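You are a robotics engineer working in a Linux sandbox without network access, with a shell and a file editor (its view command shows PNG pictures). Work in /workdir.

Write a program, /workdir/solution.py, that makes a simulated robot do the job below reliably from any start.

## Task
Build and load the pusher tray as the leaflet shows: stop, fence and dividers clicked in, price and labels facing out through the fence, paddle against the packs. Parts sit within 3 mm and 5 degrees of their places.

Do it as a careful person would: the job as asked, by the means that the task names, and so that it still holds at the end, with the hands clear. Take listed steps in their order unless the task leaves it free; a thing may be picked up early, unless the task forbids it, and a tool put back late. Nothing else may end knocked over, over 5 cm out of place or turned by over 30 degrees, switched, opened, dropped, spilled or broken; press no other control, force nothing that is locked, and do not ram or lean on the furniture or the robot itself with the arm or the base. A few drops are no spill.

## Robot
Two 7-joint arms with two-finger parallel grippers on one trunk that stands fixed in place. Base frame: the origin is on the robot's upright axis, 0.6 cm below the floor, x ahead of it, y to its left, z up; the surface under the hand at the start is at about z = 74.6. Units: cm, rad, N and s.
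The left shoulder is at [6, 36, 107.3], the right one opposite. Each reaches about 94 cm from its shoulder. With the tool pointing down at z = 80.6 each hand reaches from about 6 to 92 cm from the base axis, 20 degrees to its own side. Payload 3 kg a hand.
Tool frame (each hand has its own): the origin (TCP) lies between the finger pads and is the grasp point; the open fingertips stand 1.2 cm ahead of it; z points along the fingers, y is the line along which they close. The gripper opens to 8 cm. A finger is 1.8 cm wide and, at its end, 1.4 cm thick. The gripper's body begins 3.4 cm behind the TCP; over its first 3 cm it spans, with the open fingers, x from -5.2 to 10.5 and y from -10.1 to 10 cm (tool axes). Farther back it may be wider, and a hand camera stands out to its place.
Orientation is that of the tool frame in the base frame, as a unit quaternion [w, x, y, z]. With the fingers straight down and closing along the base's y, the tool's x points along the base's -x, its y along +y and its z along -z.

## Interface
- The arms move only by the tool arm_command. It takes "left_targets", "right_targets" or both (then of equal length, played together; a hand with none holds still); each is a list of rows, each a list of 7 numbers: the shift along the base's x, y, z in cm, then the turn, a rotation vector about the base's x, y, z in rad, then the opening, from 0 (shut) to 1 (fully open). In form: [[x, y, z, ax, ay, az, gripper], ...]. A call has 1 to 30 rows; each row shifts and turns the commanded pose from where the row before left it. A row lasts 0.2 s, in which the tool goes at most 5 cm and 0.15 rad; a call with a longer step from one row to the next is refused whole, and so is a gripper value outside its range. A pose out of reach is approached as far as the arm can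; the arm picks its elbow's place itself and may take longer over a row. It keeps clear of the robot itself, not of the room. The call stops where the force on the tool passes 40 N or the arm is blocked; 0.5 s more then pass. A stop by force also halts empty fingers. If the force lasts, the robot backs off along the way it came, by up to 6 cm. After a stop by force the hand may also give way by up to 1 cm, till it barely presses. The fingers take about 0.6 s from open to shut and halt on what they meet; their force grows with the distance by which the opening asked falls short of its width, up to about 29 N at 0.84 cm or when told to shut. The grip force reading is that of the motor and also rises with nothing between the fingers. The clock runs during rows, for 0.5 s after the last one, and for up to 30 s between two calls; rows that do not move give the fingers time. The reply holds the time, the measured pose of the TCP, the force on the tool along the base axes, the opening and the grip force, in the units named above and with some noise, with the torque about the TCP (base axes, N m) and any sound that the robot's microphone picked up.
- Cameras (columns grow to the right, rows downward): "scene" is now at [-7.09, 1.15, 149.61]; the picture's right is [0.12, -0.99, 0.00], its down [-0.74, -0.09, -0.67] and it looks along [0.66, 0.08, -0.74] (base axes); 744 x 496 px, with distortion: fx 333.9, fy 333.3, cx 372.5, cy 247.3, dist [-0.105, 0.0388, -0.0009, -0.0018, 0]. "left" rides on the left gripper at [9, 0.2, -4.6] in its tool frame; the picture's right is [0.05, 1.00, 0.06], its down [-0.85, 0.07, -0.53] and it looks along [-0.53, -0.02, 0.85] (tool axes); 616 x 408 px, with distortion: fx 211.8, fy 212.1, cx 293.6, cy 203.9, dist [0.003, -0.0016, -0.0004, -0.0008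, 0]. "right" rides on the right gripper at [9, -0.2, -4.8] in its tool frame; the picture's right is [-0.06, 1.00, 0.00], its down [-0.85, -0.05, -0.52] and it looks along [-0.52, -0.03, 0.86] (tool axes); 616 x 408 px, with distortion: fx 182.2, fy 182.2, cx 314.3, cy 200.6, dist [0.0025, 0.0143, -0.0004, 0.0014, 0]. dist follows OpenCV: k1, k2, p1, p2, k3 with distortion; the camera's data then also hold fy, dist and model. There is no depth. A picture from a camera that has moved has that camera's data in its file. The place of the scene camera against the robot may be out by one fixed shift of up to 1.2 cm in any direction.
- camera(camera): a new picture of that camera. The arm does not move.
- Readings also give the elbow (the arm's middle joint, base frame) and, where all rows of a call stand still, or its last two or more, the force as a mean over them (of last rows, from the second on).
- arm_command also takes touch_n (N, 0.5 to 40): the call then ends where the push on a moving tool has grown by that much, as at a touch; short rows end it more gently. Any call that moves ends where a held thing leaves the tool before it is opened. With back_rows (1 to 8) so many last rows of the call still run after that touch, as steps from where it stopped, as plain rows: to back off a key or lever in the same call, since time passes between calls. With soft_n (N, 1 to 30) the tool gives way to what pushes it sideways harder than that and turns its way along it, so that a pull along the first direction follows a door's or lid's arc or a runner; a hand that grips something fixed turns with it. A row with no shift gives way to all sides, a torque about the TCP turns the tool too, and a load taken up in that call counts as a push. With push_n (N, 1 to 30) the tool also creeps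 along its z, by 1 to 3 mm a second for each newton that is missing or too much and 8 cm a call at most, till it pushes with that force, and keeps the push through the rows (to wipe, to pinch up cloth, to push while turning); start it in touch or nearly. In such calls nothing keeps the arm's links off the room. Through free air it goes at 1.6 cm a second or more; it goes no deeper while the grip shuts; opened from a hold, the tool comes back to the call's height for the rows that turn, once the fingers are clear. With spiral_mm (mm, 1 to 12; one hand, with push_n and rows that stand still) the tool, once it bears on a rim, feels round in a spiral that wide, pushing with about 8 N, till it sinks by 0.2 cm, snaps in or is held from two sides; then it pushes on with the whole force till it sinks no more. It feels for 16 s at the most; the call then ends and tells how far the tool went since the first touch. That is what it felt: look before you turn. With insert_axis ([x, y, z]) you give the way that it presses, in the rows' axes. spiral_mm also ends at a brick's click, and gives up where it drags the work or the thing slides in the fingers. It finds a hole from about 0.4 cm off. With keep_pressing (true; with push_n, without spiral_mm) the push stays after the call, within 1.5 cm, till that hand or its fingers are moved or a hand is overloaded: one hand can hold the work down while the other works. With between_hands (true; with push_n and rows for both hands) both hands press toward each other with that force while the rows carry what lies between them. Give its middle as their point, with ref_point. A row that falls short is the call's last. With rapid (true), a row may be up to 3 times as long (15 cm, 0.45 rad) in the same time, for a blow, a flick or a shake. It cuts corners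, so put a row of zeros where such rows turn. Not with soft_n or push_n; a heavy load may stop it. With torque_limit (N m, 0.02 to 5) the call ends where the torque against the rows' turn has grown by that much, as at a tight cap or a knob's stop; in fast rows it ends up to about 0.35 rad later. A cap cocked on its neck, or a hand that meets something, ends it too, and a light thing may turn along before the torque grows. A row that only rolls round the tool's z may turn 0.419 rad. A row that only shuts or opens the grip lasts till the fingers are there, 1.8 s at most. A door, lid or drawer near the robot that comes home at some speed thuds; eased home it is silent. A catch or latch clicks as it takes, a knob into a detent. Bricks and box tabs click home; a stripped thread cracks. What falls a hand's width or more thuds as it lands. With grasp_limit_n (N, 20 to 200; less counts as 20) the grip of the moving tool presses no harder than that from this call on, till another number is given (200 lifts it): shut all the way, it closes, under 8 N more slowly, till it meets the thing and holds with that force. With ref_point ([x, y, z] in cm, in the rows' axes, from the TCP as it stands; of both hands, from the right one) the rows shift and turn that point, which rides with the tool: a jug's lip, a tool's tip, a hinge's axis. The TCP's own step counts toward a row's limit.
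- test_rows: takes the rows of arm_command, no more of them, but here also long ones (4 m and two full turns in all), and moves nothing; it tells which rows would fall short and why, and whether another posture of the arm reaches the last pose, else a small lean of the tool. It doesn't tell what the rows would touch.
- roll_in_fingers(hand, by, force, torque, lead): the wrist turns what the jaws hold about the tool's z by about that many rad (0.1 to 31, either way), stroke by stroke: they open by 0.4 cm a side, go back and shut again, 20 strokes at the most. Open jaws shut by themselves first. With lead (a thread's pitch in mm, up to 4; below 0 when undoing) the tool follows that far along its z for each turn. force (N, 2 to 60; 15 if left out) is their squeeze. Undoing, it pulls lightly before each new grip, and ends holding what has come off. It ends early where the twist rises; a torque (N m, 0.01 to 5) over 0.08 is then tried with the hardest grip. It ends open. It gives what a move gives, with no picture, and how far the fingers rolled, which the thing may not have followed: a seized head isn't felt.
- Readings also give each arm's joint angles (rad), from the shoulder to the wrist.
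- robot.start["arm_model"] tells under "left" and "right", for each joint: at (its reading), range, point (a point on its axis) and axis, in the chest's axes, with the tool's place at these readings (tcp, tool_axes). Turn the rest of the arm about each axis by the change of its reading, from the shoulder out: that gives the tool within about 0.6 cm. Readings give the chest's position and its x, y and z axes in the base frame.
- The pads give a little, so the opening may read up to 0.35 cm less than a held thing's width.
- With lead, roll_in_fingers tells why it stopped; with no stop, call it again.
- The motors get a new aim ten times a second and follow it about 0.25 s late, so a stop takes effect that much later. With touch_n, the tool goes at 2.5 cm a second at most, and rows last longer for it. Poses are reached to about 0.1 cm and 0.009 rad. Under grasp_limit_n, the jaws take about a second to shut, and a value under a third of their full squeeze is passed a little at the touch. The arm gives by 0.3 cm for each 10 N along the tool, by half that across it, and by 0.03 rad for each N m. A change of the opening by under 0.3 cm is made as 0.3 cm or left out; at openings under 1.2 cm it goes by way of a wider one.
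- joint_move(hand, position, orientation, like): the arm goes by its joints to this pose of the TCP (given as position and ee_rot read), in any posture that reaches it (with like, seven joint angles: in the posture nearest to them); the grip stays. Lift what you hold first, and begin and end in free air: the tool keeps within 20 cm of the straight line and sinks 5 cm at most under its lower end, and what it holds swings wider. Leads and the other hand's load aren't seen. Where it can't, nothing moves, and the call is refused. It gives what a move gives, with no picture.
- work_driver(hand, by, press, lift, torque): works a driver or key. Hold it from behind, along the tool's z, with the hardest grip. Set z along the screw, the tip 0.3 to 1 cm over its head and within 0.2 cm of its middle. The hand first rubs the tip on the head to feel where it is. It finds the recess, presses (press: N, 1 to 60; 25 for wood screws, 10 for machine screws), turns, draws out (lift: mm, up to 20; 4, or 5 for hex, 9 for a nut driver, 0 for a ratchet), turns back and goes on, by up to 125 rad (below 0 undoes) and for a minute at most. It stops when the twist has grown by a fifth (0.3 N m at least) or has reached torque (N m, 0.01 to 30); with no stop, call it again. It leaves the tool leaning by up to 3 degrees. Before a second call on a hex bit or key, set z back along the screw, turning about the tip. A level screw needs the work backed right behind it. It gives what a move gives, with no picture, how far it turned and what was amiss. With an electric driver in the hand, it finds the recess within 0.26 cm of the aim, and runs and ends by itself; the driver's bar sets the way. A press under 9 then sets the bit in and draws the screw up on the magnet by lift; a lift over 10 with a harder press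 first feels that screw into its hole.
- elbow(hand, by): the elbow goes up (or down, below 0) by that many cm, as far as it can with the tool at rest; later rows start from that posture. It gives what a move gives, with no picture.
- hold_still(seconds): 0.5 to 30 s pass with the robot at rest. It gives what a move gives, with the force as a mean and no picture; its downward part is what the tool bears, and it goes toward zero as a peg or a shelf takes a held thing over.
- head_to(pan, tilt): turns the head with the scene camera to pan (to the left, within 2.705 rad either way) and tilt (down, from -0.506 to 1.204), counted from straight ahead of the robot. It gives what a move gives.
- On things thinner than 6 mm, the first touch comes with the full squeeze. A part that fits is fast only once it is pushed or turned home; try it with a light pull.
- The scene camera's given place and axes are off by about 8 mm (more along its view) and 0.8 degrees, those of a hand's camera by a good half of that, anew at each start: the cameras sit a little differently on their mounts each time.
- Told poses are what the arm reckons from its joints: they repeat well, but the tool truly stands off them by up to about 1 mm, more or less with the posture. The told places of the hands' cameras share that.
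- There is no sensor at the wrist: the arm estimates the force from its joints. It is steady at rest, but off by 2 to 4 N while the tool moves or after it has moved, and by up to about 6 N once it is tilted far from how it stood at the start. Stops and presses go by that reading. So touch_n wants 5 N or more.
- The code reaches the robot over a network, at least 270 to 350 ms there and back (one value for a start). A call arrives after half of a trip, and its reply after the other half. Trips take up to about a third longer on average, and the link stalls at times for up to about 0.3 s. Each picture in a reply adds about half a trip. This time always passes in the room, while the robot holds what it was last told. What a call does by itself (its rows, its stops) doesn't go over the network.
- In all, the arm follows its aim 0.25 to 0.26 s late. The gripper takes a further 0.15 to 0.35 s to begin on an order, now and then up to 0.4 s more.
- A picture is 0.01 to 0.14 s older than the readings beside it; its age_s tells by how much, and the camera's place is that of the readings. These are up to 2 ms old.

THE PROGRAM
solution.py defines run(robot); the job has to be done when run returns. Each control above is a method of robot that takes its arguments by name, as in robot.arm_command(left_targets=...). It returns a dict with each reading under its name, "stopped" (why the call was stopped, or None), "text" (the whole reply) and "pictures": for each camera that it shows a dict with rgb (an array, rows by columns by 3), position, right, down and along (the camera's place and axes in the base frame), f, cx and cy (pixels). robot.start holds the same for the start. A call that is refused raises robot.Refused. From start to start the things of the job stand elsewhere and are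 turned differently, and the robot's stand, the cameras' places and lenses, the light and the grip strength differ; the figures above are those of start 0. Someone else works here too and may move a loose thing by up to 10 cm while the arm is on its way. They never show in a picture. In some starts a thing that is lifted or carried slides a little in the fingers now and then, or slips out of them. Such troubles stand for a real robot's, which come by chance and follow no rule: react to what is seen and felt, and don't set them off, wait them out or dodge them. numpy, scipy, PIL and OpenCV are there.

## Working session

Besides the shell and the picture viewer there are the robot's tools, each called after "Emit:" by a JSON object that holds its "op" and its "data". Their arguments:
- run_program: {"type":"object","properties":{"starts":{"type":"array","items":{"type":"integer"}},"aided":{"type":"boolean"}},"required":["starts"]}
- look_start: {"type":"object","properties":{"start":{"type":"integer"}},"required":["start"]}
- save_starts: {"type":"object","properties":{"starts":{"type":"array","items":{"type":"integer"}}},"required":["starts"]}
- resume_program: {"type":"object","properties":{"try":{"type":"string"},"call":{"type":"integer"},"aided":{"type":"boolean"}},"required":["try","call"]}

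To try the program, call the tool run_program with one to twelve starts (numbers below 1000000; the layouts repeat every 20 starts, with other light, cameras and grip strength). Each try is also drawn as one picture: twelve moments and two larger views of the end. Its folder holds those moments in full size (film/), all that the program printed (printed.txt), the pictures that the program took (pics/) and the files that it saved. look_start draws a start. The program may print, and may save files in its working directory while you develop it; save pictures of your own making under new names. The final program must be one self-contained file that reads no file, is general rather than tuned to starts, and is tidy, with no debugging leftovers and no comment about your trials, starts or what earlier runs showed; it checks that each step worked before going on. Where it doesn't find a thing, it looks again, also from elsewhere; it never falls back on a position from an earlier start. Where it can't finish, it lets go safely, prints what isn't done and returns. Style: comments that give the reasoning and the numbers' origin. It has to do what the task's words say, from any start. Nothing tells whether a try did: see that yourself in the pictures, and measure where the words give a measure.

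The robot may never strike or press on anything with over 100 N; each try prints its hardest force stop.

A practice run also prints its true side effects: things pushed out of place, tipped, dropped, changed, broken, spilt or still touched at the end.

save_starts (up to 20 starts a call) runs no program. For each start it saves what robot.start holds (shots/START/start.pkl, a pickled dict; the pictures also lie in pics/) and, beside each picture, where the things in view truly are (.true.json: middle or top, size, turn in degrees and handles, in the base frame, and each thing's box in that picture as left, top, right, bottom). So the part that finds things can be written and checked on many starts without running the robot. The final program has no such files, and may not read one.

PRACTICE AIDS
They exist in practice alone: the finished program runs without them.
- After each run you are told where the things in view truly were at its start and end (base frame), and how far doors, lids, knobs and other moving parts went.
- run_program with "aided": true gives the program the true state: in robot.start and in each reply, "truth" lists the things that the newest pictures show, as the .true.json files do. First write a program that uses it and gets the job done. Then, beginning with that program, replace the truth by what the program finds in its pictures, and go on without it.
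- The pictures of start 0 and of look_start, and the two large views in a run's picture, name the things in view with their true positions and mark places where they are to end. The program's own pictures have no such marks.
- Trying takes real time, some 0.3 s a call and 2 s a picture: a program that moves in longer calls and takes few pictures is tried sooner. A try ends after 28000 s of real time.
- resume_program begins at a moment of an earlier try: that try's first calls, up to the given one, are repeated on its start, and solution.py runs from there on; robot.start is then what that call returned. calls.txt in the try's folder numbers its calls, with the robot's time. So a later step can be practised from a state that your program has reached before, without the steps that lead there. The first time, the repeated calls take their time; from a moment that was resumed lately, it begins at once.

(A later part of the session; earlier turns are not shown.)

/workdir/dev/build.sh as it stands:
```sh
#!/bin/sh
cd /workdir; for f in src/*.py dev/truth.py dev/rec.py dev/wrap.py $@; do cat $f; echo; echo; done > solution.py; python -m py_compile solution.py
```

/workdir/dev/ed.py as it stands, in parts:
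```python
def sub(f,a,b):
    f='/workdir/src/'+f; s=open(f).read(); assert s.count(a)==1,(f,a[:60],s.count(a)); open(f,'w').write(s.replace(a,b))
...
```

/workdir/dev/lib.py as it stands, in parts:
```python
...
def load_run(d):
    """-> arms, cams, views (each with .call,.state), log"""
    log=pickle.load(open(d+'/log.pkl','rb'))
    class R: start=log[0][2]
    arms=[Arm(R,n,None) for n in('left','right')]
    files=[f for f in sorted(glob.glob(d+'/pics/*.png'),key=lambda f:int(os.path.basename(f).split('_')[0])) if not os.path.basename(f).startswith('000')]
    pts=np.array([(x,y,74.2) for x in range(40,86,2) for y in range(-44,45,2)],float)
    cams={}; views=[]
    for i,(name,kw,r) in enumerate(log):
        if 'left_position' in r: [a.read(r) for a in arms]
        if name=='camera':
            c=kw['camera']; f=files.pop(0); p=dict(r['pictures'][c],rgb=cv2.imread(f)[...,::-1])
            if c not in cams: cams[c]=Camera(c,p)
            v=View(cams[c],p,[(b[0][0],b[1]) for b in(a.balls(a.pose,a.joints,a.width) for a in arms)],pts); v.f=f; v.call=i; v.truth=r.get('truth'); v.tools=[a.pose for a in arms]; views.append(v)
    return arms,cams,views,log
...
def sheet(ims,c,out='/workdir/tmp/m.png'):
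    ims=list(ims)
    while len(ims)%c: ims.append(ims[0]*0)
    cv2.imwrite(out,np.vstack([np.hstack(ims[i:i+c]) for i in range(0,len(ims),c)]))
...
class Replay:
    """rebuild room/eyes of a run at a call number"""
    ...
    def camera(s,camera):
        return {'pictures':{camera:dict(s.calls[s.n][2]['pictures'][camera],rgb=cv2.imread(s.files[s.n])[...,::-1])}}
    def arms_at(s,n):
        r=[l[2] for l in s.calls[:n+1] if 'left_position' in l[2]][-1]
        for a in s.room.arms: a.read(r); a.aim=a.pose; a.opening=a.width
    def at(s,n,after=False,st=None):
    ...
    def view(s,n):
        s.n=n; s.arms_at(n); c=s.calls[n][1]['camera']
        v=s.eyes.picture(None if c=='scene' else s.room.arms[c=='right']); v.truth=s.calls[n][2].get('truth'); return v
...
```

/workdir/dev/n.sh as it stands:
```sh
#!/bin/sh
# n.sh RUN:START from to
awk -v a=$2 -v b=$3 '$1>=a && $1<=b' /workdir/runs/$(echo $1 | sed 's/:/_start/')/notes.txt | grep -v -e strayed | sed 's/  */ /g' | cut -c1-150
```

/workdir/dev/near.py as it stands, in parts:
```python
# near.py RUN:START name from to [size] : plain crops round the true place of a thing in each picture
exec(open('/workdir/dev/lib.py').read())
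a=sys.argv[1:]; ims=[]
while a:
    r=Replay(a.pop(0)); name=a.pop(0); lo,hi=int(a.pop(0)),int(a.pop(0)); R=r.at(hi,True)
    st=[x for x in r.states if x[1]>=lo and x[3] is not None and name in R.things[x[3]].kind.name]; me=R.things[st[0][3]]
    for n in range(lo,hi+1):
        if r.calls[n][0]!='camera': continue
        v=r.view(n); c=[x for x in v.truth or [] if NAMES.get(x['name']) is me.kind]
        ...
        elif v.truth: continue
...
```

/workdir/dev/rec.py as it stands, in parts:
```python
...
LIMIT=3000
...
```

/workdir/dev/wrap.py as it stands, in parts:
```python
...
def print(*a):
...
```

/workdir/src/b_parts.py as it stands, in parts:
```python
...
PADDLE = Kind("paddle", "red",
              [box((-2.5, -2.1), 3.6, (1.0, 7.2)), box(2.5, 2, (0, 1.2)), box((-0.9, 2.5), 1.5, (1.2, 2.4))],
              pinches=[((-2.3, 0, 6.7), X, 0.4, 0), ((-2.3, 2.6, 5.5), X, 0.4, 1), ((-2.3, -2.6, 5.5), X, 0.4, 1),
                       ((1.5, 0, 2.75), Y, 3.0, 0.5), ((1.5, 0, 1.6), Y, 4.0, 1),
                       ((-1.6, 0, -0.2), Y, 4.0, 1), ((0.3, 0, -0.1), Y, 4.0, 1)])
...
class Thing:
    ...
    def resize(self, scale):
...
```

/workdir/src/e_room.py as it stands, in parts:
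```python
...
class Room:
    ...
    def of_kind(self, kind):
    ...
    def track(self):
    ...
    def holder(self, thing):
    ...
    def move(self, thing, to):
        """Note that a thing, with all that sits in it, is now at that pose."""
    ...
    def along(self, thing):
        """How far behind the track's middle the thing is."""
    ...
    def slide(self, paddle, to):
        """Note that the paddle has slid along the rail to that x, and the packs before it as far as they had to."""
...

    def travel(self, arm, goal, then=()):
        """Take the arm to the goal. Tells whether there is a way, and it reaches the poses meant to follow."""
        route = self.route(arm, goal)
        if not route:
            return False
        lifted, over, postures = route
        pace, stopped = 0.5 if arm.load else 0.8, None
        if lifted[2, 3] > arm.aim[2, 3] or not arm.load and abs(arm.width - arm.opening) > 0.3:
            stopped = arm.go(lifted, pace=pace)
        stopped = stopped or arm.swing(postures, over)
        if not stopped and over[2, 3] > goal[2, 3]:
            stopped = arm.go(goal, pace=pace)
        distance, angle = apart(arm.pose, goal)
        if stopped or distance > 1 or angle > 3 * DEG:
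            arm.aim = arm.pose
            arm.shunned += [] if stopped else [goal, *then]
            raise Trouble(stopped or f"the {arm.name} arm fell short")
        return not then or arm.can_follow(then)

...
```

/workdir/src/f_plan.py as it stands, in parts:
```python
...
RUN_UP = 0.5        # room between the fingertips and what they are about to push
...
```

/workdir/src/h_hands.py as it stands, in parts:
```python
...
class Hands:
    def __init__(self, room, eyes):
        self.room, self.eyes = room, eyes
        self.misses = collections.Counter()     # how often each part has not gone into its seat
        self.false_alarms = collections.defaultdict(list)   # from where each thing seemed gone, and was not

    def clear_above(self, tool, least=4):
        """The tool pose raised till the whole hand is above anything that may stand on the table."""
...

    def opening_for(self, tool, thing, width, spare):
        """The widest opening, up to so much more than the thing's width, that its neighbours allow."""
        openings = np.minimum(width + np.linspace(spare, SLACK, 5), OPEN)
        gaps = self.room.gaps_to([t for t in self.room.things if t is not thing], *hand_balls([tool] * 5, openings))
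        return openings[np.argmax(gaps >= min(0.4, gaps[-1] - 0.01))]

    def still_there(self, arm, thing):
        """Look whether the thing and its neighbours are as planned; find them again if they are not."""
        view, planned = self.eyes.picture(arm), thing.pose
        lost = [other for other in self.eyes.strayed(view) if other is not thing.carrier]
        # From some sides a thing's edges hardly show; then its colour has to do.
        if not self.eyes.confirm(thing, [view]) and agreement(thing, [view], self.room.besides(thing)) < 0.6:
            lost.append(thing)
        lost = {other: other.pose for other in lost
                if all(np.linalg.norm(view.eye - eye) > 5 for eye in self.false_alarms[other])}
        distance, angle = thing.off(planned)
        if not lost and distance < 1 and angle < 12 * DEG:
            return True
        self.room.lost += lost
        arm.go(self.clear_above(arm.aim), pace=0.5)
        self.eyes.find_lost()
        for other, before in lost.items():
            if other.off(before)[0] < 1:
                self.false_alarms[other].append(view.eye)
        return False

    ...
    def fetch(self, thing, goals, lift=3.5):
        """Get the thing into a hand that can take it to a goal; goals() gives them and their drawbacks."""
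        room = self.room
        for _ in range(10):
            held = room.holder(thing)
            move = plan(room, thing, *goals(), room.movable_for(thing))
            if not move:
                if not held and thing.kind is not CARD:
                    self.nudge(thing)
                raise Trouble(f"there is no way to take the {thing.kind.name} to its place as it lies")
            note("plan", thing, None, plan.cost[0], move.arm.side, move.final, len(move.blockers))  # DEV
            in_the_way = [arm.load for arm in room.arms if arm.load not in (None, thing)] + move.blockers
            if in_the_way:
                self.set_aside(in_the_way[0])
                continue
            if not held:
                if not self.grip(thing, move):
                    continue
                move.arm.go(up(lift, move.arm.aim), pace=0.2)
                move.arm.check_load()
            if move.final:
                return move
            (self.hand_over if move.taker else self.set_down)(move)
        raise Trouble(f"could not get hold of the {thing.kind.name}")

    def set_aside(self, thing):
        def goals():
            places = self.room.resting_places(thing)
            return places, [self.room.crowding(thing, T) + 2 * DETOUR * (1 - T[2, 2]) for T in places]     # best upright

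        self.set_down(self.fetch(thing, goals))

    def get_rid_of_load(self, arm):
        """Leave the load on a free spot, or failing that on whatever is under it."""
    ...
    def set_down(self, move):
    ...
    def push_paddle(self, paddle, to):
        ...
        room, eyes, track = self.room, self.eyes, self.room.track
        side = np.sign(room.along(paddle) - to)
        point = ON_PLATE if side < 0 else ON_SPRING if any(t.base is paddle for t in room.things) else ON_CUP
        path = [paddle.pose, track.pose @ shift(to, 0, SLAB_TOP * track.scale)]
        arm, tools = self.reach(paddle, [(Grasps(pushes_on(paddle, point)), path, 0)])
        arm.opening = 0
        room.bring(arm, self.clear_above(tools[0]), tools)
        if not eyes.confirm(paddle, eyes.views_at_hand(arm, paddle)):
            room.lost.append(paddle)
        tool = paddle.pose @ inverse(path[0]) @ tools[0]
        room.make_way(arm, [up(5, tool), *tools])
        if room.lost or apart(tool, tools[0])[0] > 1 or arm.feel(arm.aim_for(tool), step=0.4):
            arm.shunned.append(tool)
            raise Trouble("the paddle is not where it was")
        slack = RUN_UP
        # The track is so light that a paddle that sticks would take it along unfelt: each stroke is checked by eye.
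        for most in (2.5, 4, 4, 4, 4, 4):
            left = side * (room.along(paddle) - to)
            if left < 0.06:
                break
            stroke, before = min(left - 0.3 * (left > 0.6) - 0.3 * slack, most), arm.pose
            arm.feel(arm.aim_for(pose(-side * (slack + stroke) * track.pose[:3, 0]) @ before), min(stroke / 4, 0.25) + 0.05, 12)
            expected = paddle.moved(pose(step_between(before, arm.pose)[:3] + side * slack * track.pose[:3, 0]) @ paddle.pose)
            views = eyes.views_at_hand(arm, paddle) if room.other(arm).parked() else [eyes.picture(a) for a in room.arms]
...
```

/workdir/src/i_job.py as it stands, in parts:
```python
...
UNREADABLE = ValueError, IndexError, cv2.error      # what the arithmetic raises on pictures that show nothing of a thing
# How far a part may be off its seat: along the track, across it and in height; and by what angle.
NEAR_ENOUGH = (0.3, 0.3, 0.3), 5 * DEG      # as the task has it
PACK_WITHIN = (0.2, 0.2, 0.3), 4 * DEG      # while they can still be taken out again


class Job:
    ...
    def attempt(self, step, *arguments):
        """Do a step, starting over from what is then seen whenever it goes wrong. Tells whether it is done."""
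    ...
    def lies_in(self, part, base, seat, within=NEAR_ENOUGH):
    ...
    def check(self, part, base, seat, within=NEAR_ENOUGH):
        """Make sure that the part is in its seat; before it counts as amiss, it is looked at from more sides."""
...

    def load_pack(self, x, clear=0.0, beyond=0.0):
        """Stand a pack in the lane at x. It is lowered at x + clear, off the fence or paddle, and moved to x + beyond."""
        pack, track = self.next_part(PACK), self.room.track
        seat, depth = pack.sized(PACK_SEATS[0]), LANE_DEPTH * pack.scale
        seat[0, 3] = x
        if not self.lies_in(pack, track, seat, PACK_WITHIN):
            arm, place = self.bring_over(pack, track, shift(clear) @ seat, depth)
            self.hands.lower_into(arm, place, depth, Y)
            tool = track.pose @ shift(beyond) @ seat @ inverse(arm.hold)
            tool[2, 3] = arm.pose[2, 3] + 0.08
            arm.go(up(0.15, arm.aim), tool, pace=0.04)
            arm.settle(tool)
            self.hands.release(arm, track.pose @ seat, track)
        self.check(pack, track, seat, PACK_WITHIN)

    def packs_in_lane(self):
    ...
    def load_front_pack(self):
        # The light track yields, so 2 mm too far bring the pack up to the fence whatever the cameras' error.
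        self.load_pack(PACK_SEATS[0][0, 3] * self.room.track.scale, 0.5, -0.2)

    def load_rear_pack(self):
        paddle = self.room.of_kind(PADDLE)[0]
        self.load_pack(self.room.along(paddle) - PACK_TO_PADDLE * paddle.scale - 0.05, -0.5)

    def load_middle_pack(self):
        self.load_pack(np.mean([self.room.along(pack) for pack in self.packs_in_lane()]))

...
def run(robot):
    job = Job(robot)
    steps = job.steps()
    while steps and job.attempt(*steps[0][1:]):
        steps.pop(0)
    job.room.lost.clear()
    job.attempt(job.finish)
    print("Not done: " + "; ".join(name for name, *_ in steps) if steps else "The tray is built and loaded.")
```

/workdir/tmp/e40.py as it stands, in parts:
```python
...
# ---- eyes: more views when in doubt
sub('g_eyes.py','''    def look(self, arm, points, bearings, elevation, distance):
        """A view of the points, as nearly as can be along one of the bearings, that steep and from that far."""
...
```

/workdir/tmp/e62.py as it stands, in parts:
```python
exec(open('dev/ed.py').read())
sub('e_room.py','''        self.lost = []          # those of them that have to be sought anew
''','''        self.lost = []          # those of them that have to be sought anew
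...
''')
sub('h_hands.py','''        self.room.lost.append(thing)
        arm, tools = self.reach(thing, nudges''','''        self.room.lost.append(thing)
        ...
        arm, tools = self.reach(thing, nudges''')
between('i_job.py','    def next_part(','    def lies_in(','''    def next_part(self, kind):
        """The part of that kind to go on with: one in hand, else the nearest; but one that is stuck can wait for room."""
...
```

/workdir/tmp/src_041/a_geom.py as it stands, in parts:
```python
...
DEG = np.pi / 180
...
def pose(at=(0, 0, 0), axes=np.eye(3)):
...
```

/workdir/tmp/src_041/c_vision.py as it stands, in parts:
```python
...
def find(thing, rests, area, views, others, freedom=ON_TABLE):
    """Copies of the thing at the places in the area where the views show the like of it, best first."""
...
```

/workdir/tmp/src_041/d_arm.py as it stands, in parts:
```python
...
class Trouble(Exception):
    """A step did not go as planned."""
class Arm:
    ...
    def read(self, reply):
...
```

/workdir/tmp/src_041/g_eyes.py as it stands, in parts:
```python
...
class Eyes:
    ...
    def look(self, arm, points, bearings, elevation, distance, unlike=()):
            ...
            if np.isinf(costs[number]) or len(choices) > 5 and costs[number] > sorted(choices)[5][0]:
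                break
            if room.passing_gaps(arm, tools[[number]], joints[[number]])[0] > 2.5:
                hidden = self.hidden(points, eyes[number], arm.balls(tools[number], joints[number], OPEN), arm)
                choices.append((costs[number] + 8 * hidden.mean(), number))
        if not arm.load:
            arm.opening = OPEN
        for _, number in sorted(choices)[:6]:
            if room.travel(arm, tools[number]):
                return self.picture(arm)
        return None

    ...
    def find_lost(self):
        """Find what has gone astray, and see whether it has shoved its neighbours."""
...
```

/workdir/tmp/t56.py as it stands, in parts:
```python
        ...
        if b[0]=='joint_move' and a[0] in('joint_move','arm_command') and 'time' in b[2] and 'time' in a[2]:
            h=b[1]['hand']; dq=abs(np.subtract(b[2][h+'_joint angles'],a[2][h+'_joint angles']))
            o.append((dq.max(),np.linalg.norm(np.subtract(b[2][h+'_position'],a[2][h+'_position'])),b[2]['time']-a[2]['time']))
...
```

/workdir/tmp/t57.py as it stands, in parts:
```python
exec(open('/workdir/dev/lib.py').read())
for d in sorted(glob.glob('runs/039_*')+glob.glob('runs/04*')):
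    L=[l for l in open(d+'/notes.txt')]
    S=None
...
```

```bash
cd /workdir && sh dev/n.sh 040:225 95 139 | grep -v "search\|weigh" | cut -c1-100 | tail -22; echo; sh dev/n.sh 041:232 75 113 | cut -c1-100 | tail -20
```

```text
 117 276 confirm paddle sup 0.82 moved 0.03 0.0 err(0.05 0.01 -0.13|0 t0) 0.80 0.00
 117 276 pushed paddle 1.71 0.36 -0.90 1.10 -0.20
 120 279 confirm track sup 0.93 moved 0.18 0.0 err(-0.01 0.42 -0.08|0 t0) 0.92 0.00
 120 279 confirm track sup 0.93 moved 0.02 0.0 err(-0.02 0.44 -0.08|0 t0) 0.92 0.00
 120 279 confirm paddle sup 0.82 moved 0.01 0.2 err(0.05 0.02 -0.13|0 t0) 0.80 0.00
 120 279 pushed paddle 0.36 0.15 -0.40 0.70 0.50
 123 282 confirm track sup 0.93 moved 0.16 0.0 err(-0.07 0.59 -0.08|0 t0) 0.92 0.00
 123 282 confirm track sup 0.93 moved 0.02 0.0 err(-0.08 0.61 -0.08|0 t0) 0.92 0.00
 123 282 confirm paddle sup 0.82 moved 0.04 0.1 err(0.02 -0.02 -0.14|0 t0) 0.80 0.00
 123 282 pushed paddle 0.15 0.27 -0.40 0.50 0.50
 126 284 confirm track sup 0.92 moved 0.02 0.1 err(-0.08 0.63 -0.08|0 t0) 0.91 0.00
 126 284 confirm track sup 0.92 moved 0.02 0.0 err(-0.09 0.65 -0.08|0 t0) 0.91 0.00
 126 284 confirm paddle sup 0.81 moved 0.04 0.0 err(0.01 0.04 -0.15|0 t0) 0.80 0.00
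 126 284 pushed paddle 0.27 -0.07 -0.50 0.80 1.40
 132 295 confirm track sup 0.94 moved 0.58 0.1 err(0.06 0.09 -0.08|0 t0) 0.93 0.00
 132 295 confirm paddle sup 0.34 moved 0.27 0.3 err(0.08 -0.27 -0.15|0 t0) 0.61 0.00
 132 295 check paddle 0.00 0.09 0.00
 139 308 confirm track sup 0.90 moved 0.02 0.0 err(0.06 0.07 -0.08|0 t0) 0.92 0.00
 139 308 confirm paddle sup 0.71 moved 0.65 0.3 err(-0.01 0.09 -0.16|0 t0) 0.84 0.00
 139 308 check paddle 1.00 0.72 0.00
 139 !!! Trouble: the paddle is not in its seat
 139 308 reach paddle 0.91

 94 197 confirm track sup 0.83 moved 0.00 0.0 err(0.06 0.07 -0.02|0 t0) 0.90 0.00
 94 197 confirm track sup 0.83 moved 0.00 0.0 err(0.06 0.07 -0.02|0 t0) 0.90 0.00
 94 197 confirm paddle sup 0.68 moved 0.04 0.1 err(0.14 -0.04 -0.01|1 t0) 0.82 0.00
 94 197 pushed paddle 0.84 1.11 -1.90 -7.70 -1.00
 97 200 confirm track sup 0.82 moved 0.00 0.0 err(0.06 0.07 -0.02|0 t0) 0.89 0.00
 97 200 confirm track sup 0.83 moved 0.00 0.0 err(0.06 0.07 -0.03|0 t0) 0.90 0.00
 97 200 confirm paddle sup 0.69 moved 0.02 0.1 err(0.16 -0.04 -0.02|1 t0) 0.83 0.00
 97 200 pushed paddle 0.81 1.11 -1.80 -7.70 -1.00
 100 202 confirm track sup 0.83 moved 0.00 0.0 err(0.06 0.07 -0.03|0 t0) 0.90 0.00
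 100 202 confirm track sup 0.83 moved 0.00 0.0 err(0.06 0.07 -0.03|0 t0) 0.90 0.00
 100 202 confirm paddle sup 0.70 moved 0.01 0.0 err(0.16 -0.04 -0.03|1 t0) 0.83 0.00
 100 202 pushed paddle 0.81 1.12 -1.80 -7.70 -1.00
 106 214 confirm track sup 0.92 moved 0.06 0.1 err(0.01 0.11 -0.02|0 t0) 0.95 0.00
 106 214 confirm paddle sup 0.82 moved 0.26 0.4 err(0.08 0.25 -0.03|0 t0) 0.90 0.00
 106 214 check paddle 1.00 0.86 0.01
 113 224 confirm track sup 0.92 moved 0.01 0.0 err(0.01 0.09 -0.02|0 t0) 0.95 0.00
 113 224 confirm paddle sup 0.80 moved 0.11 0.2 err(0.08 0.13 -0.02|0 t0) 0.89 0.00
 113 224 check paddle 1.00 0.97 0.01
 113 !!! Trouble: the paddle is not in its seat
 113 224 reach paddle 1.60
```

```bash
cd /workdir && cat > tmp/e63.py <<'E'
exec(open('dev/ed.py').read())
sub('h_hands.py','''        slack = RUN_UP
''','''        slack, stood = RUN_UP, track.pose
''')
sub('h_hands.py','''                room.lost.append(paddle)
                break
        tool = pose(''','''                room.lost.append(paddle)
                break
            # The hand hides too much of the track's ends for a small shift of theirs to be believed.
            expected.pose = paddle.pose
            room.move(track, stood)
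            room.slide(paddle, room.along(expected))
        tool = pose(''')
sub('i_job.py','''# How far a part may be off its seat: along the track, across it and in height; and by what angle.
NEAR_ENOUGH = (0.3, 0.3, 0.3), 5 * DEG      # as the task has it
PACK_WITHIN = (0.2, 0.2, 0.3), 4 * DEG      # while they can still be taken out again
''','''# How far the task lets a part be off its seat: along the track, across it and in height; and by what angle.
NEAR_ENOUGH = (0.3, 0.3, 0.3), 5 * DEG
''')
sub('i_job.py','''    def load_pack(self, x, clear=0.0, beyond=0.0):
        """Stand a pack in the lane at x. It is lowered at x + clear, off the fence or paddle, and moved to x + beyond."""
''','''    def load_pack(self, x, leeway, clear=0.0, beyond=0.0):
        """Stand a pack in the lane within the leeway of x.

        It is lowered at x + clear, off the fence or paddle, and moved to x + beyond.
        """
''')
sub('i_job.py','''        seat[0, 3] = x
        if not self.lies_in(pack, track, seat, PACK_WITHIN):''','''        seat[0, 3] = x
        within = (leeway, 0.22, 0.3), 4 * DEG       # stricter than the task, while the pack can still be taken out
        if not self.lies_in(pack, track, seat, within):''')
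sub('i_job.py','self.check(pack, track, seat, PACK_WITHIN)','self.check(pack, track, seat, within)')
sub('i_job.py','self.room.track.scale, 0.5, -0.2)','self.room.track.scale, 0.22, clear=0.5, beyond=-0.2)')
sub('i_job.py','paddle.scale - 0.05, -0.5)','paddle.scale - 0.05, 0.5, clear=-0.5)')
sub('i_job.py','''        self.load_pack(np.mean([self.room.along(pack) for pack in self.packs_in_lane()]))''','''        """It goes in midway, where the fingers have room; the paddle will bring it to its place."""
        self.load_pack(np.mean([self.room.along(pack) for pack in self.packs_in_lane()]), 3)''')
E
python tmp/e63.py; sh dev/n.sh 041:233 255 275 | cut -c1-120 | tail; sh dev/n.sh 041:238 140 227 | grep -v "search\|track"| cut -c1-120 | tail -32
```

```text
 258 566 weigh stop sup 0.65 moved 0.03 1.4 err(-0.03 0.03 -0.13|13 t90) 0.65 0.37 2.00
 258 566 load stop sup 0.66 moved 0.05 1.5 err(-0.02 0.04 -0.13|13 t90) 0.65 0.00
 263 576 down stop 0.03
 266 581 plan stop 4.21 -1.00 1.00 0.00
 269 590 confirm stop sup 0.74 moved 0.07 1.2 err(0.06 0.02 -0.08|0 t90) 0.85 0.00
 271 595 confirm stop sup 0.40 moved 0.56 1.5 err(5.74 -1.07 -0.09|2 t90) 0.57 0.00
 274 602 grip stop 0.00 0.00 3.01 -0.14 -0.00 0.08
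 274 !!! Trouble: the fingers missed the stop
 149 315 confirm paddle sup 0.74 moved 0.10 0.5 err(0.00 -0.06 -0.04|0 t0) 0.86 0.00
 149 315 confirm divider sup 0.67 moved 0.03 0.2 err(0.04 -0.03 -0.00|1 t0) 0.80 0.00
 149 315 reach paddle 2.63
 156 327 confirm paddle sup 0.17 moved 0.34 0.1 err(0.21 1.31 -0.04|0 t0) 0.34 0.00
 158 !!! Trouble: the paddle is not where it was
 169 350 confirm paddle sup 0.17 moved 0.10 0.1 err(0.28 1.55 -0.04|0 t0) 0.08 0.00
 177 366 confirm paddle sup 0.15 moved 0.03 0.1 err(0.25 1.61 -0.04|0 t0) 0.08 0.00
 198 412 confirm paddle sup 0.73 moved 1.68 0.6 err(-0.01 -0.01 -0.04|0 t0) 0.85 0.00
 198 412 confirm divider sup 0.66 moved 0.03 0.1 err(0.05 0.00 0.01|1 t0) 0.79 0.00
 199 412 confirm paddle sup 0.64 moved 0.05 0.1 err(-0.01 0.04 -0.04|1 t0) 0.80 0.00
 199 412 check paddle 1.00 0.16 0.02
 199 412 STEP fit_spring 83.75
 199 412 plan spring 14.02 -1.00 0.00 1.00
 199 412 plan pack 12.03 -1.00 1.00 0.00
 205 427 weigh pack sup 0.49 moved 0.16 0.6 err(1.90 -0.08 -0.57|1 t30) 0.49 0.61 2.00
 211 443 weigh pack sup 0.59 moved 2.11 31.5 err(0.08 -0.03 0.10|32 t30) 0.44 0.59 3.00
 216 !!! Trouble: the left arm fell short
 216 459 plan spring 7.61 -1.00 1.00 1.00
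 216 459 plan pack 11.53 -1.00 1.00 0.00
 222 470 weigh pack sup 0.47 moved 0.09 0.8 err(2.05 -0.11 -0.58|1 t30) 0.47 0.64 2.00
 224 476 weigh pack sup 0.65 moved 1.99 30.4 err(0.22 -0.07 0.04|30 t30) 0.47 0.65 2.00
 226 481 weigh pack sup 0.64 moved 1.99 30.4 err(0.22 -0.07 0.03|30 t30) 0.47 0.64 2.00
 226 481 load pack sup 0.64 moved 2.02 30.6 err(0.19 -0.09 0.04|31 t30) 0.47 0.00
 226 !!! Trouble: the pack does not sit in the fingers as planned
 226 481 plan spring 8.09 -1.00 1.00 1.00
 226 481 plan pack 12.22 -1.00 1.00 0.00
```

```bash
cd /workdir && sh dev/n.sh 041:238 92 199 | grep "track\|pushed\|!!!\|search" | cut -c1-100 | awk '{k=$1} k!=p||/moved [1-9]|!!!|search|pushed/{print} {p=k}' | head -40
```

```text
 92 !!! Trouble: the left arm fell short
 97 220 confirm track sup 0.85 moved 0.07 0.1 err(-0.00 0.04 -0.06|0 t0) 0.91 0.00
 101 230 confirm track sup 0.82 moved 0.03 0.0 err(0.03 0.03 -0.06|1 t0) 0.87 0.00
 101 230 pushed paddle 2.50 5.64 -0.50 0.70 0.10
 104 236 confirm track sup 0.84 moved 0.01 0.0 err(0.04 0.03 -0.06|0 t0) 0.89 0.00
 104 236 pushed paddle 4.00 1.68 1.10 1.80 -0.10
 107 !!! Trouble: the paddle does not slide along the rail
 119 261 confirm track sup 0.78 moved 0.04 0.1 err(0.00 0.00 -0.06|0 t0) 0.84 0.00
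 119 261 search paddle 
 127 274 confirm track sup 0.78 moved 0.02 0.0 err(-0.02 -0.00 -0.06|0 t0) 0.85 0.00
 127 274 search paddle 
 149 315 confirm track sup 0.91 moved 0.04 0.0 err(0.03 -0.01 -0.06|0 t0) 0.95 0.00
 156 327 confirm track sup 0.76 moved 0.03 0.0 err(-0.01 -0.02 -0.06|0 t0) 0.85 0.00
 158 !!! Trouble: the paddle is not where it was
 169 350 confirm track sup 0.67 moved 0.03 0.0 err(0.02 -0.00 -0.06|0 t0) 0.75 0.00
 169 350 search paddle 
 177 366 confirm track sup 0.67 moved 0.03 0.0 err(-0.01 -0.01 -0.06|0 t0) 0.76 0.00
 177 366 search paddle 
 198 412 confirm track sup 0.89 moved 0.04 0.0 err(0.03 -0.02 -0.06|0 t0) 0.94 0.00
 199 412 confirm track sup 0.90 moved 0.02 0.0 err(0.03 -0.01 -0.06|0 t0) 0.94 0.00
```

```bash
cd /workdir && sh dev/n.sh 041:238 104 150 | cut -c1-100 | head -30; grep -n "^15[0-8] \|^ *15[0-8]" runs/041_start238/calls.txt | cut -c1-170; python dev/near.py 041:238 paddle 105 170
```

```text
 104 236 confirm track sup 0.84 moved 0.01 0.0 err(0.04 0.03 -0.06|0 t0) 0.89 0.00
 104 236 confirm track sup 0.85 moved 0.00 0.0 err(0.03 0.03 -0.06|0 t0) 0.90 0.00
 104 236 confirm paddle sup 0.38 moved 0.11 0.0 err(0.02 -0.02 -0.03|1 t0) 0.43 0.00
 104 236 pushed paddle 4.00 1.68 1.10 1.80 -0.10
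 107 !!! Trouble: the paddle does not slide along the rail
 119 261 confirm track sup 0.78 moved 0.04 0.1 err(0.00 0.00 -0.06|0 t0) 0.84 0.00
 119 261 confirm track sup 0.78 moved 0.00 0.0 err(0.00 0.00 -0.06|0 t0) 0.85 0.00
 119 261 confirm paddle sup 0.13 moved 0.14 0.1 err(-0.03 -0.01 -0.03|1 t0) 0.07 0.00
 119 261 search paddle 
 127 274 confirm track sup 0.78 moved 0.02 0.0 err(-0.02 -0.00 -0.06|0 t0) 0.85 0.00
 127 274 confirm track sup 0.78 moved 0.00 0.0 err(-0.02 -0.00 -0.06|0 t0) 0.85 0.00
 127 274 confirm paddle sup 0.19 moved 0.02 0.0 err(-0.03 -0.15 -0.02|1 t0) 0.09 0.00
 127 274 search paddle 
 149 315 confirm track sup 0.91 moved 0.04 0.0 err(0.03 -0.01 -0.06|0 t0) 0.95 0.00
 149 315 confirm track sup 0.91 moved 0.00 0.0 err(0.03 -0.01 -0.06|0 t0) 0.95 0.00
 149 315 confirm paddle sup 0.74 moved 0.10 0.5 err(0.00 -0.06 -0.04|0 t0) 0.86 0.00
 149 315 confirm track sup 0.84 moved 0.02 0.0 err(0.02 -0.03 -0.06|0 t0) 0.90 0.00
 149 315 confirm divider sup 0.67 moved 0.03 0.2 err(0.04 -0.03 -0.00|1 t0) 0.80 0.00
 149 315 reach paddle 2.63
150:150 311.8 s joint_move
151:151 312.1 s camera
152:152 314.7 s joint_move
153:153 315.0 s camera
154:154 318.4 s joint_move
155:155 320.4 s joint_move
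156:156 321.6 s arm_command
157:157 321.9 s test_rows
158:158 324.1 s joint_move
113 [77.4, -5.7, 79.5] [5.0, 7.2, 7.2] 78.0 0 [75.9, 83.2] 74.66
115 [77.4, -5.7, 79.5] [5.0, 7.2, 7.2] 78.0 0 [75.9, 83.2] 74.66
117 [77.4, -5.7, 79.5] [5.0, 7.2, 7.2] 78.0 0 [75.9, 83.2] 74.66
119 [77.4, -5.7, 79.5] [5.0, 7.2, 7.2] 78.0 0 [75.9, 83.2] 74.66
121 [77.4, -5.7, 79.5] [5.0, 7.2, 7.2] 78.0 0 [75.9, 83.2] 74.66
123 [77.4, -5.7, 79.5] [5.0, 7.2, 7.2] 78.0 0 [75.9, 83.2] 74.66
125 [77.4, -5.7, 79.5] [5.0, 7.2, 7.2] 78.0 0 [75.9, 83.2] 74.66
127 [77.4, -5.7, 79.5] [5.0, 7.2, 7.2] 78.0 0 [75.9, 83.2] 74.66
133 [77.4, -5.7, 79.5] [5.0, 7.2, 7.2] 78.0 0 [75.9, 83.2] 74.66
135 [77.4, -5.7, 79.5] [5.0, 7.2, 7.2] 78.0 0 [75.9, 83.2] 74.66
137 [77.4, -5.7, 79.5] [5.0, 7.2, 7.2] 78.0 0 [75.9, 83.2] 74.66
139 [77.4, -5.7, 79.5] [5.0, 7.2, 7.2] 78.0 0 [75.9, 83.2] 74.66
143 [77.4, -5.7, 79.5] [5.0, 7.2, 7.2] 78.0 0 [75.9, 83.2] 74.66
145 [77.4, -5.7, 79.5] [5.0, 7.2, 7.2] 78.0 0 [75.9, 83.2] 74.66
147 [77.4, -5.7, 79.5] [5.0, 7.2, 7.2] 78.0 0 [75.9, 83.2] 74.66
149 [77.4, -5.7, 79.5] [5.0, 7.2, 7.2] 78.0 0 [75.9, 83.2] 74.66
155 [77.1, -7.4, 79.5] [5.0, 7.2, 7.2] 78.0 0 [75.9, 83.2] 74.66
156 [77.1, -7.4, 79.5] [5.0, 7.2, 7.2] 78.0 0 [75.9, 83.2] 74.66
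163 [77.1, -7.4, 79.5] [5.0, 7.2, 7.2] 78.0 0 [75.9, 83.2] 74.66
165 [77.1, -7.4, 79.5] [5.0, 7.2, 7.2] 78.0 0 [75.9, 83.2] 74.66
167 [77.1, -7.4, 79.5] [5.0, 7.2, 7.2] 78.0 0 [75.9, 83.2] 74.66
169 [77.1, -7.4, 79.5] [5.0, 7.2, 7.2] 78.0 0 [75.9, 83.2] 74.66
```

```bash
cd /workdir && grep -n -A95 "^class View" src/c_vision.py
```

```text
65:class View:
66-    """A picture, balanced to the table's grey, with the robot's own parts masked."""
67-
68-    def __init__(self, camera, picture, balls, table_points):
69-        self.camera, self.told = camera, told_pose(picture)
70-        self.error = np.eye(4)      # of this one picture's pose, on top of the camera's
71-        rays = camera.rays @ self.pose[:3, :3].T
72-        # How far the camera sees along each ray before it meets the robot.
73-        depth = np.full(rays.shape[:2], 999.0)
74-        for centres, radii in balls:
75-            towards = centres - self.pose[:3, 3]
76-            far = np.linalg.norm(towards, axis=1)
77-            shows = (far > radii + 0.35) & (towards @ self.pose[:3, 2] > 2.5)
78-            meets = rays @ towards[shows].T > np.sqrt((far ** 2 - (radii + 0.35) ** 2)[shows])
79-            depth = np.minimum(depth, np.where(meets, (far - radii)[shows], 999).min(axis=2, initial=999))
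80-        self.depth = cv2.resize(np.float32(depth), tuple(camera.size), interpolation=cv2.INTER_NEAREST)
81-        self.depth[:3] = self.depth[-3:] = self.depth[:, :3] = self.depth[:, -3:] = 0
82-        self.free = np.float32(self.depth > 900)
83-        rgb = cv2.GaussianBlur(np.float32(picture["rgb"]), (0, 0), 0.6)
84-        shown = table_points[self.sees(table_points)]
85-        greys = sample(rgb, self.project(shown)) if len(shown) > 50 else rgb[::8, ::8].reshape(-1, 3)
86-        light = greys.mean(axis=1, keepdims=True) + 1
87-        lit = light[:, 0] >= 0.7 * np.percentile(light, 70)
88-        self.rgb = rgb / (np.median(greys[lit] / light[lit], axis=0) * np.median(light[lit]))
89-        self.maps = {}
90-
91-    @property
92-    def pose(self):
93-        return self.told @ self.camera.error @ self.error
94-
95-    @property
96-    def eye(self):
97-        return self.pose[:3, 3]
98-
99-    def project(self, points):
100-        return self.camera.project(carry(inverse(self.pose), points))
101-
102-    def sees(self, points, things=()):
103-        """Which of the points lie in the picture, hidden neither by the robot nor by these things."""
104-        seen = sample(self.depth, self.project(points), cv2.INTER_NEAREST) > np.linalg.norm(points - self.eye, axis=1)
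105-        for thing in things:
106-            towards = thing.middle - self.eye
107-            beside = np.linalg.norm(np.cross(unit(points - self.eye), towards), axis=-1)
108-            near = seen & (beside < thing.body.radius + 0.5)
109-            if near.any():
110-                back = inverse(thing.pose)
111-                seen[near] = ~thing.body.hides(carry(back, self.eye), carry(back, points[near]), 0.15)
112-        return seen
113-
114-    def map_of(self, colour):
115-        """How much, from 0 to 1, each pixel is of that colour."""
116-        if colour not in self.maps:
117-            rgb = cv2.GaussianBlur(self.rgb, (0, 0), 0.8)
118-            self.maps[colour] = np.min([ramp(tint(w, rgb), none, full) for w, none, full in COLOURS[colour]], axis=0)
119-            if colour == "leaves":      # they are mottled, unlike floor and paper of the same tint
120-                light = tint(Y, self.rgb)
121-                mottle = cv2.GaussianBlur(np.minimum(abs(light - cv2.medianBlur(light, 5)), 0.06), (0, 0), 2.5)
122-                self.maps[colour] *= ramp(mottle, 0.008, 0.02)
123-        return self.maps[colour]
124-
125-    def uncovered(self, things, colour):
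126-        """Where neither the robot nor these things are. Flat things hide nothing, unless they pass for that colour."""
127-        flat = ["dark"] if colour in ("blue", "clear", "dark", "print") else ["dark", "blue"]
128-        covered = self.outline([thing for thing in things if thing.kind.colour not in flat])
129-        return self.free * (1 - cv2.dilate(covered, np.ones((5, 5))))
130-
131-    def outline(self, things):
132-        """1 where the things lie in the picture, else 0."""
133-        mask = np.zeros_like(self.free)
134-        for thing in things:
135-            for solid in thing.look.solids:
136-                points = carry(inverse(self.pose) @ thing.pose, solid.corners)
137-                if thing.look.radius > 10:      # the lens bends long edges, and may even be beside them
138-                    points = np.linspace(points, points[:, None], 7).reshape(-1, 3)
139-                points = points[unit(points)[:, 2] > 0.2]
140-                if len(points):
141-                    fill(mask, self.camera.project(points), 1)
142-        return mask
143-
144-
145-def fill(image, pixels, value):
146-    hull = cv2.convexHull(np.int32(np.round(np.clip(pixels, -3000, 3000) * 16)))
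147-    cv2.fillConvexPoly(image, hull, value, cv2.LINE_8, 4)
148-
149-
150-class Edges:
151-    """The edges of a thing that a view should show, and where it does show them."""
152-
153-    def __init__(self, view, thing, others, reach):
154-        look, eye = thing.look, carry(inverse(thing.pose), view.eye)
155-        points = carry(thing.pose, look.points)
156-        facing = (np.einsum("nfk,nk->nf", look.faces, eye - look.points) > 0).sum(axis=1)
157-        shows = (facing > 0) & ~look.hides(eye, look.points, -0.01)
158-        shows &= view.sees(points, [t for t in others if t is not thing])
159-        self.points = points = points[shows]
160-        self.miss = self.weight = self.blur = np.zeros(0)
```

```bash
cd /workdir && cat > tmp/t58.py <<'E'
exec(open('/workdir/dev/lib.py').read())
r=Replay('041:238'); R=r.at(119); p=R.of_kind(PADDLE)[0]; ims=[]
for n in(113,115,119,133,135,156):
    v=r.view(n); print(n,v.camera.name,[a.pose[:3,3] for a in R.arms]); ims.append(cv2.resize(cv2.imread(r.files[n])[::-1,::-1],(420,280)))
for n in range(149,157): r.arms_at(n); print(n,[a.pose[:3,3] for a in R.arms])
sheet(ims,3)
E
python tmp/t58.py
```

```text
113 right [array([ 38.03,  61.96, 109.99]), array([ 77.04, -12.55,  94.97])]
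115 right [array([ 38.02,  61.96, 109.99]), array([71.12, -9.05, 94.85])]
119 right [array([ 38.01,  61.96, 109.99]), array([71.82, -2.12, 95.02])]
133 left [array([ 55.79,  -4.07, 104.57]), array([ 38.08, -61.92, 109.99])]
135 left [array([ 75.85,  21.51, 100.47]), array([ 38.06, -61.93, 109.98])]
156 right [array([61.65,  6.36, 95.17]), array([78.24, -1.92, 87.38])]
149 [array([ 38.11,  61.94, 110.02]), array([ 59.08, -40.81, 104.43])]
150 [array([ 38.05,  61.96, 110.02]), array([ 74.55, -23.84,  99.52])]
151 [array([ 38.09,  62.04, 110.01]), array([78.19, -1.85, 90.55])]
152 [array([ 38.11,  61.99, 110.01]), array([78.23, -1.92, 87.36])]
153 [array([ 59.87,  39.39, 103.92]), array([78.24, -2.01, 87.37])]
154 [array([61.65,  6.36, 95.17]), array([78.24, -1.92, 87.38])]
155 [array([61.65,  6.36, 95.17]), array([78.24, -1.92, 87.38])]
156 [array([61.65,  6.36, 95.17]), array([78.24, -1.92, 87.38])]
```

View /workdir/tmp/m.png

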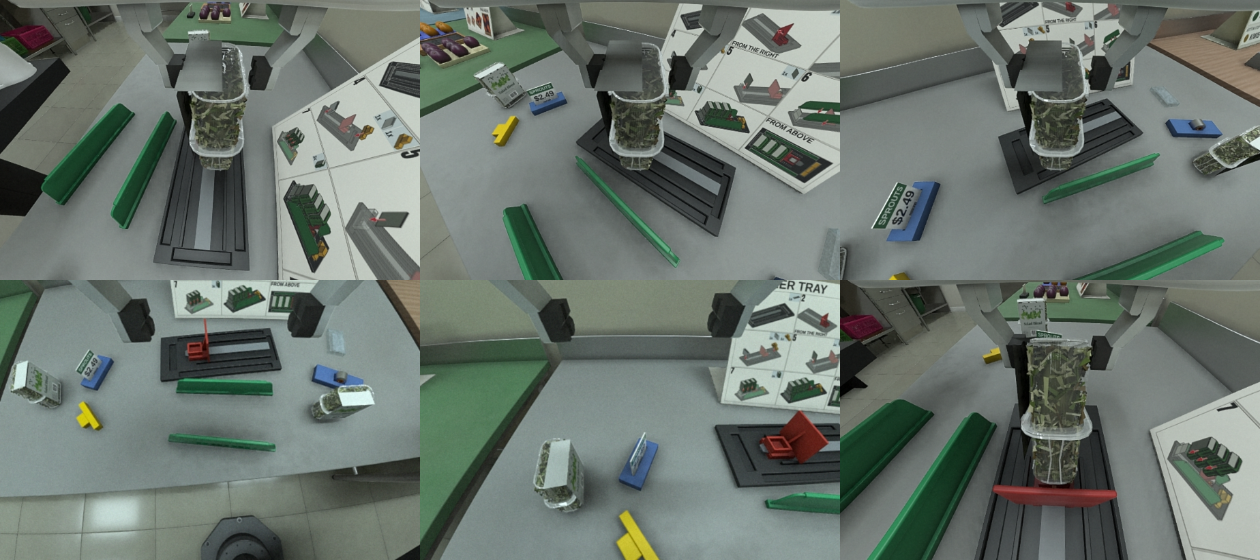

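```bash
cd /workdir && cat > tmp/e64.py <<'E'
exec(open('dev/ed.py').read())
sub('h_hands.py','''   # from where each thing seemed gone, and was not
''','''   # from where each thing seemed gone, and was not
        self.in_the_way = None      # what is being set aside
''')
sub('h_hands.py','''    def opening_for(self''','''    def start_over(self):
        """Before a step is tried: find what is lost, and put down what is only held to get it out of the way."""
        self.eyes.find_lost()
        if self.in_the_way and self.room.holder(self.in_the_way):
            self.set_aside(self.in_the_way)
        self.in_the_way = None

    def opening_for(self''')
sub('h_hands.py','''            in_the_way = [arm.load for arm in room.arms if arm.load not in (None, thing)] + move.blockers
            if in_the_way:
                self.set_aside(in_the_way[0])
''','''            if move.blockers:
                self.set_aside(move.blockers[0])
''')
sub('h_hands.py','''        self.set_down(self.fetch(thing, goals))

    def get_rid''','''        self.in_the_way = thing
        self.set_down(self.fetch(thing, goals))
        self.in_the_way = None

    def get_rid''')
sub('i_job.py','''                self.eyes.find_lost()
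                step(''','''                self.hands.start_over()
                step(''')
sub('i_job.py','''    job.room.lost.clear()
    job.attempt(job.finish)''','''    job.room.lost, job.hands.in_the_way = [], None
    job.attempt(job.finish)''')
E
python tmp/e64.py; cat > tmp/t59.py <<'E'
exec(open('/workdir/dev/lib.py').read())
for d in sorted(glob.glob('runs/039_*')+glob.glob('runs/04*')):
    L=[l for l in open(d+'/notes.txt') if 'fell short' in l]
    if not L: continue
    log=[l for l in pickle.load(open(d+'/log.pkl','rb')) if l[0]!='test_rows']
    for l in L:
        n=int(l.split()[0]); h='left' if 'left' in l else 'right'; o='right' if h=='left' else 'left'; x=log[n]; t=x[2]['text']
        print(d[-3:],n,h,x[0],log[n-1][0],str(log[n-1][2].get('refused') or log[n-1][2].get('text') or log[n-1][2])[:110] if 'time' not in log[n-1][2] else '',np.round(x[2][h+'_position']),np.round(x[2][o+'_position']),np.round(x[2][h+'_joint angles'],1),t[:t.find('time')][:120].replace('\n',' '))
E
python tmp/t59.py
```

```text
213 294 left arm_command joint_move it found no way there; nothing moved [39. -5. 93.] [ 55. -18.  80.] [ 0.8  0.1  0.1  2.4 -0.1  0.6  0.2] 
213 441 left arm_command joint_move  [ 28.   2. 100.] [47. -8. 82.] [ 1.  -0.4  0.   2.7 -0.1  0.7  0.5] 
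218 446 right arm_command joint_move it found no way there; nothing moved [ 61.  10. 103.] [69. 26. 86.] [ 0.4  0.4  0.3  1.6 -0.1  0.9 -0.4] 
223 398 left arm_command joint_move  [ 59.   6. 109.] [67. -6. 84.] [ 0.5 -0.  -0.   2.2  0.4  0.5 -0.7] 
223 401 left arm_command joint_move it found no way there; nothing moved [ 60.   6. 109.] [68. -6. 84.] [ 0.5 -0.  -0.   2.2  0.4  0.5 -0.7] 
228 247 left arm_command joint_move  [48. -2. 94.] [ 62. -17.  77.] [ 0.8  0.2 -0.   2.2 -0.   0.7 -0. ] 
230 327 right arm_command arm_command  [ 66.  10. 111.] [64. 21. 86.] [ 0.6  0.5  0.1  1.3  0.2  1.1 -1. ] 
230 330 right arm_command joint_move it found no way there; nothing moved [ 66.  10. 111.] [64. 21. 86.] [ 0.6  0.5  0.1  1.3  0.2  1.1 -1. ] 
230 454 left arm_command arm_command  [ 52.  18. 110.] [65.  9. 87.] [ 1.  -0.3 -0.7  2.3  0.2  0.9 -0.6] 
234 315 right arm_command joint_move  [ 58.  -7. 108.] [66.  5. 84.] [ 0.5 -0.  -0.   2.2  0.6  0.6 -1. ] 
238 92 left arm_command joint_move it found no way there; nothing moved [ 67. -18.  97.] [ 72. -33.  86.] [ 0.5  0.8  0.3  1.3 -0.   0.7 -0.4] 
238 216 left arm_command joint_move  [ 48.  -6. 111.] [ 54. -20.  86.] [ 0.7 -0.   0.   2.2  0.3  0.6 -0.6] 
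```

```bash
cd /workdir && cat > tmp/e65.py <<'E'
exec(open('dev/ed.py').read())
sub('e_room.py','''    def travel(self, arm, goal, then=()):
        """Take the arm to the goal. Tells whether there is a way, and it reaches the poses meant to follow."""''','''    def travel(self, arm, goal, then=(), roughly=False):
        """Take the arm to the goal. Tells whether there is a way, and it reaches the poses meant to follow."""''')
sub('e_room.py','''            raise Trouble(stopped or f"the {arm.name} arm fell short")
''','''            if stopped or not roughly or distance > 10:
                raise Trouble(stopped or f"the {arm.name} arm fell short")
''')
sub('g_eyes.py','''            if room.travel(arm, tools[number]):
''','''            if room.travel(arm, tools[number], roughly=True):       # the robot may hold it off the other arm
''')
E
python tmp/e65.py; sh dev/build.sh; cat dev/drop.py; cat dev/wrap.py | head -50
```

```text
# dev only: lets loads fall, to practise the recovery
LIMIT=3800; P_DROP={'price card':0,'card holder':0,'pack':.6,'divider':.7}; P_ELSE=.35; MOST=1
_ti=Arm.take_in; _gr=Hands.grip; _D={'n':collections.Counter()}
def _g(self,thing,move):
    ok=_gr(self,thing,move)
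    rng=_D.setdefault('rng',np.random.default_rng(int(abs(self.room.track.pose[0,3]*1e4))))
    move.arm.drop_in=None
    if ok and _D['n'][thing]<MOST and rng.random()<P_DROP.get(thing.kind.name,P_ELSE): move.arm.drop_in=int(rng.choice([1,2,2,3,3,4]))
    return ok
def _t(self,reply):
    s=_ti(self,reply)
    if not s and self.holding() and getattr(self,'drop_in',None):
        self.drop_in-=1
        if not self.drop_in:
            _D['n'][self.load]+=1; print('INJECT',self.load.kind.name,np.round(self.load.middle,1))
            self.robot.arm_command(**{self.name+'_targets':[[0]*6+[min(1,(self.width+.5)/8)]]})
            self.listen(self.robot.arm_command(**{self.name+'_targets':[[0]*7]*4})); self.listen(self.robot.hold_still(seconds=1))
            self.aim=self.pose; return 'injected drop'
    return s
Hands.grip=_g; Arm.take_in=_t
# ---- dev wrapper: log, compare with the truth where given (never used for control)
import sys
_run=run; _J={}
_init=Job.__init__
def _i(self,robot): _J['job']=self; _init(self,robot)
Job.__init__=_i
_print=print
def print(*a):
    t=' '.join(map(str,a))
    if isinstance(sys.exc_info()[1],UNREADABLE): t='CRASHLET '+traceback.format_exc()[-900:].replace('\n','|')
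    _J['f'].write('%4d !!! %s\n'%(_calls(),t)); _J['f'].flush(); _J['last']=t[:90]
def _calls(): return sum(1 for l in _J['r'].log if l[0] not in('test_rows','start'))
def _true():
    tr=_J['r'].truth
    if not tr: return []
    for a in tr:
        if a['name']=='pusher track': _J['tr']=a
    return true_things([a for a in tr if a['name']!='pusher track']+[_J['tr']])[0] if 'tr' in _J else []
def _err(th):
    c=[t for t in _true() if t.kind is th.kind]
    if not c: return ''
    t=min(c,key=lambda t:np.linalg.norm(t.middle-th.middle))
    return ' err(%.2f %.2f %.2f|%.0f t%d)'%(*(th.middle-t.middle),th.off(t.pose)[1]/DEG,t.raw['tilt'])
def note(what,thing,seen,*v):
    t=[l[2]['time'] for l in _J['r'].log[-6:] if 'time' in l[2]]
    s='%4d %5.0f %-8s %-13s'%(_calls(),t[-1] if t else 0,what,thing.kind.name if thing else '')
    if seen: s+=' sup %.2f'%seen.support+(' mer %.2f'%seen.merit if what=='search' else ' moved %.2f %.1f'%(seen.off(thing.pose)[0],seen.off(thing.pose)[1]/DEG))+_err(seen)
    _J['f'].write(s+' '+' '.join('%.2f'%x for x in v)+'\n'); _J['f'].flush()
    job=_J['job']; _J['states'].append((len(_J['r'].log),_calls(),what,job.room.things.index(thing) if thing in job.room.things else None,_state(job),seen.pose if seen else None))
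def _state(job):
    R=job.room; ix=lambda t:R.things.index(t) if t in R.things else None
    return dict(things=[(t.kind.name,t.scale,t.pose,ix(t.base)) for t in R.things],table=R.table,footing=R.footing,unseen=R.unseen,cams={n:c.error for n,c in job.eyes.cameras.items()},
        arms=[(ix(a.load),a.hold,a.gripped,a.aim,a.opening) for a in R.arms],seats={ix(t):s for t,s in job.seats.items()})
_att=Job.attempt
def _a(self,step,*a): note('STEP '+step.__name__,None,None,time.process_time()); _save(); return _att(self,step,*a)
Job.attempt=_a
def _save(): _J['r'].save(); pickle.dump(_J['states'],open('states.pkl','wb'))
def run(robot):
    _J.update(r=Recorder(robot),f=open('notes.txt','w'),states=[])
    try: _run(_J['r'])
    except Exception: print('CRASH',traceback.format_exc()[-900:].replace('\n','|'))
    _print(_J['last'])
    note('END',None,None,time.process_time()); _save()
```

```bash
cd /workdir && sed -i "s/'pack':.6,'divider':.7}/'pack':.4,'divider':.3,'paddle':.8}/; s/LIMIT=3800/LIMIT=4500/" dev/drop.py && sh dev/build.sh dev/drop.py && cp -r src tmp/src_042
```

```text
(no output)
```

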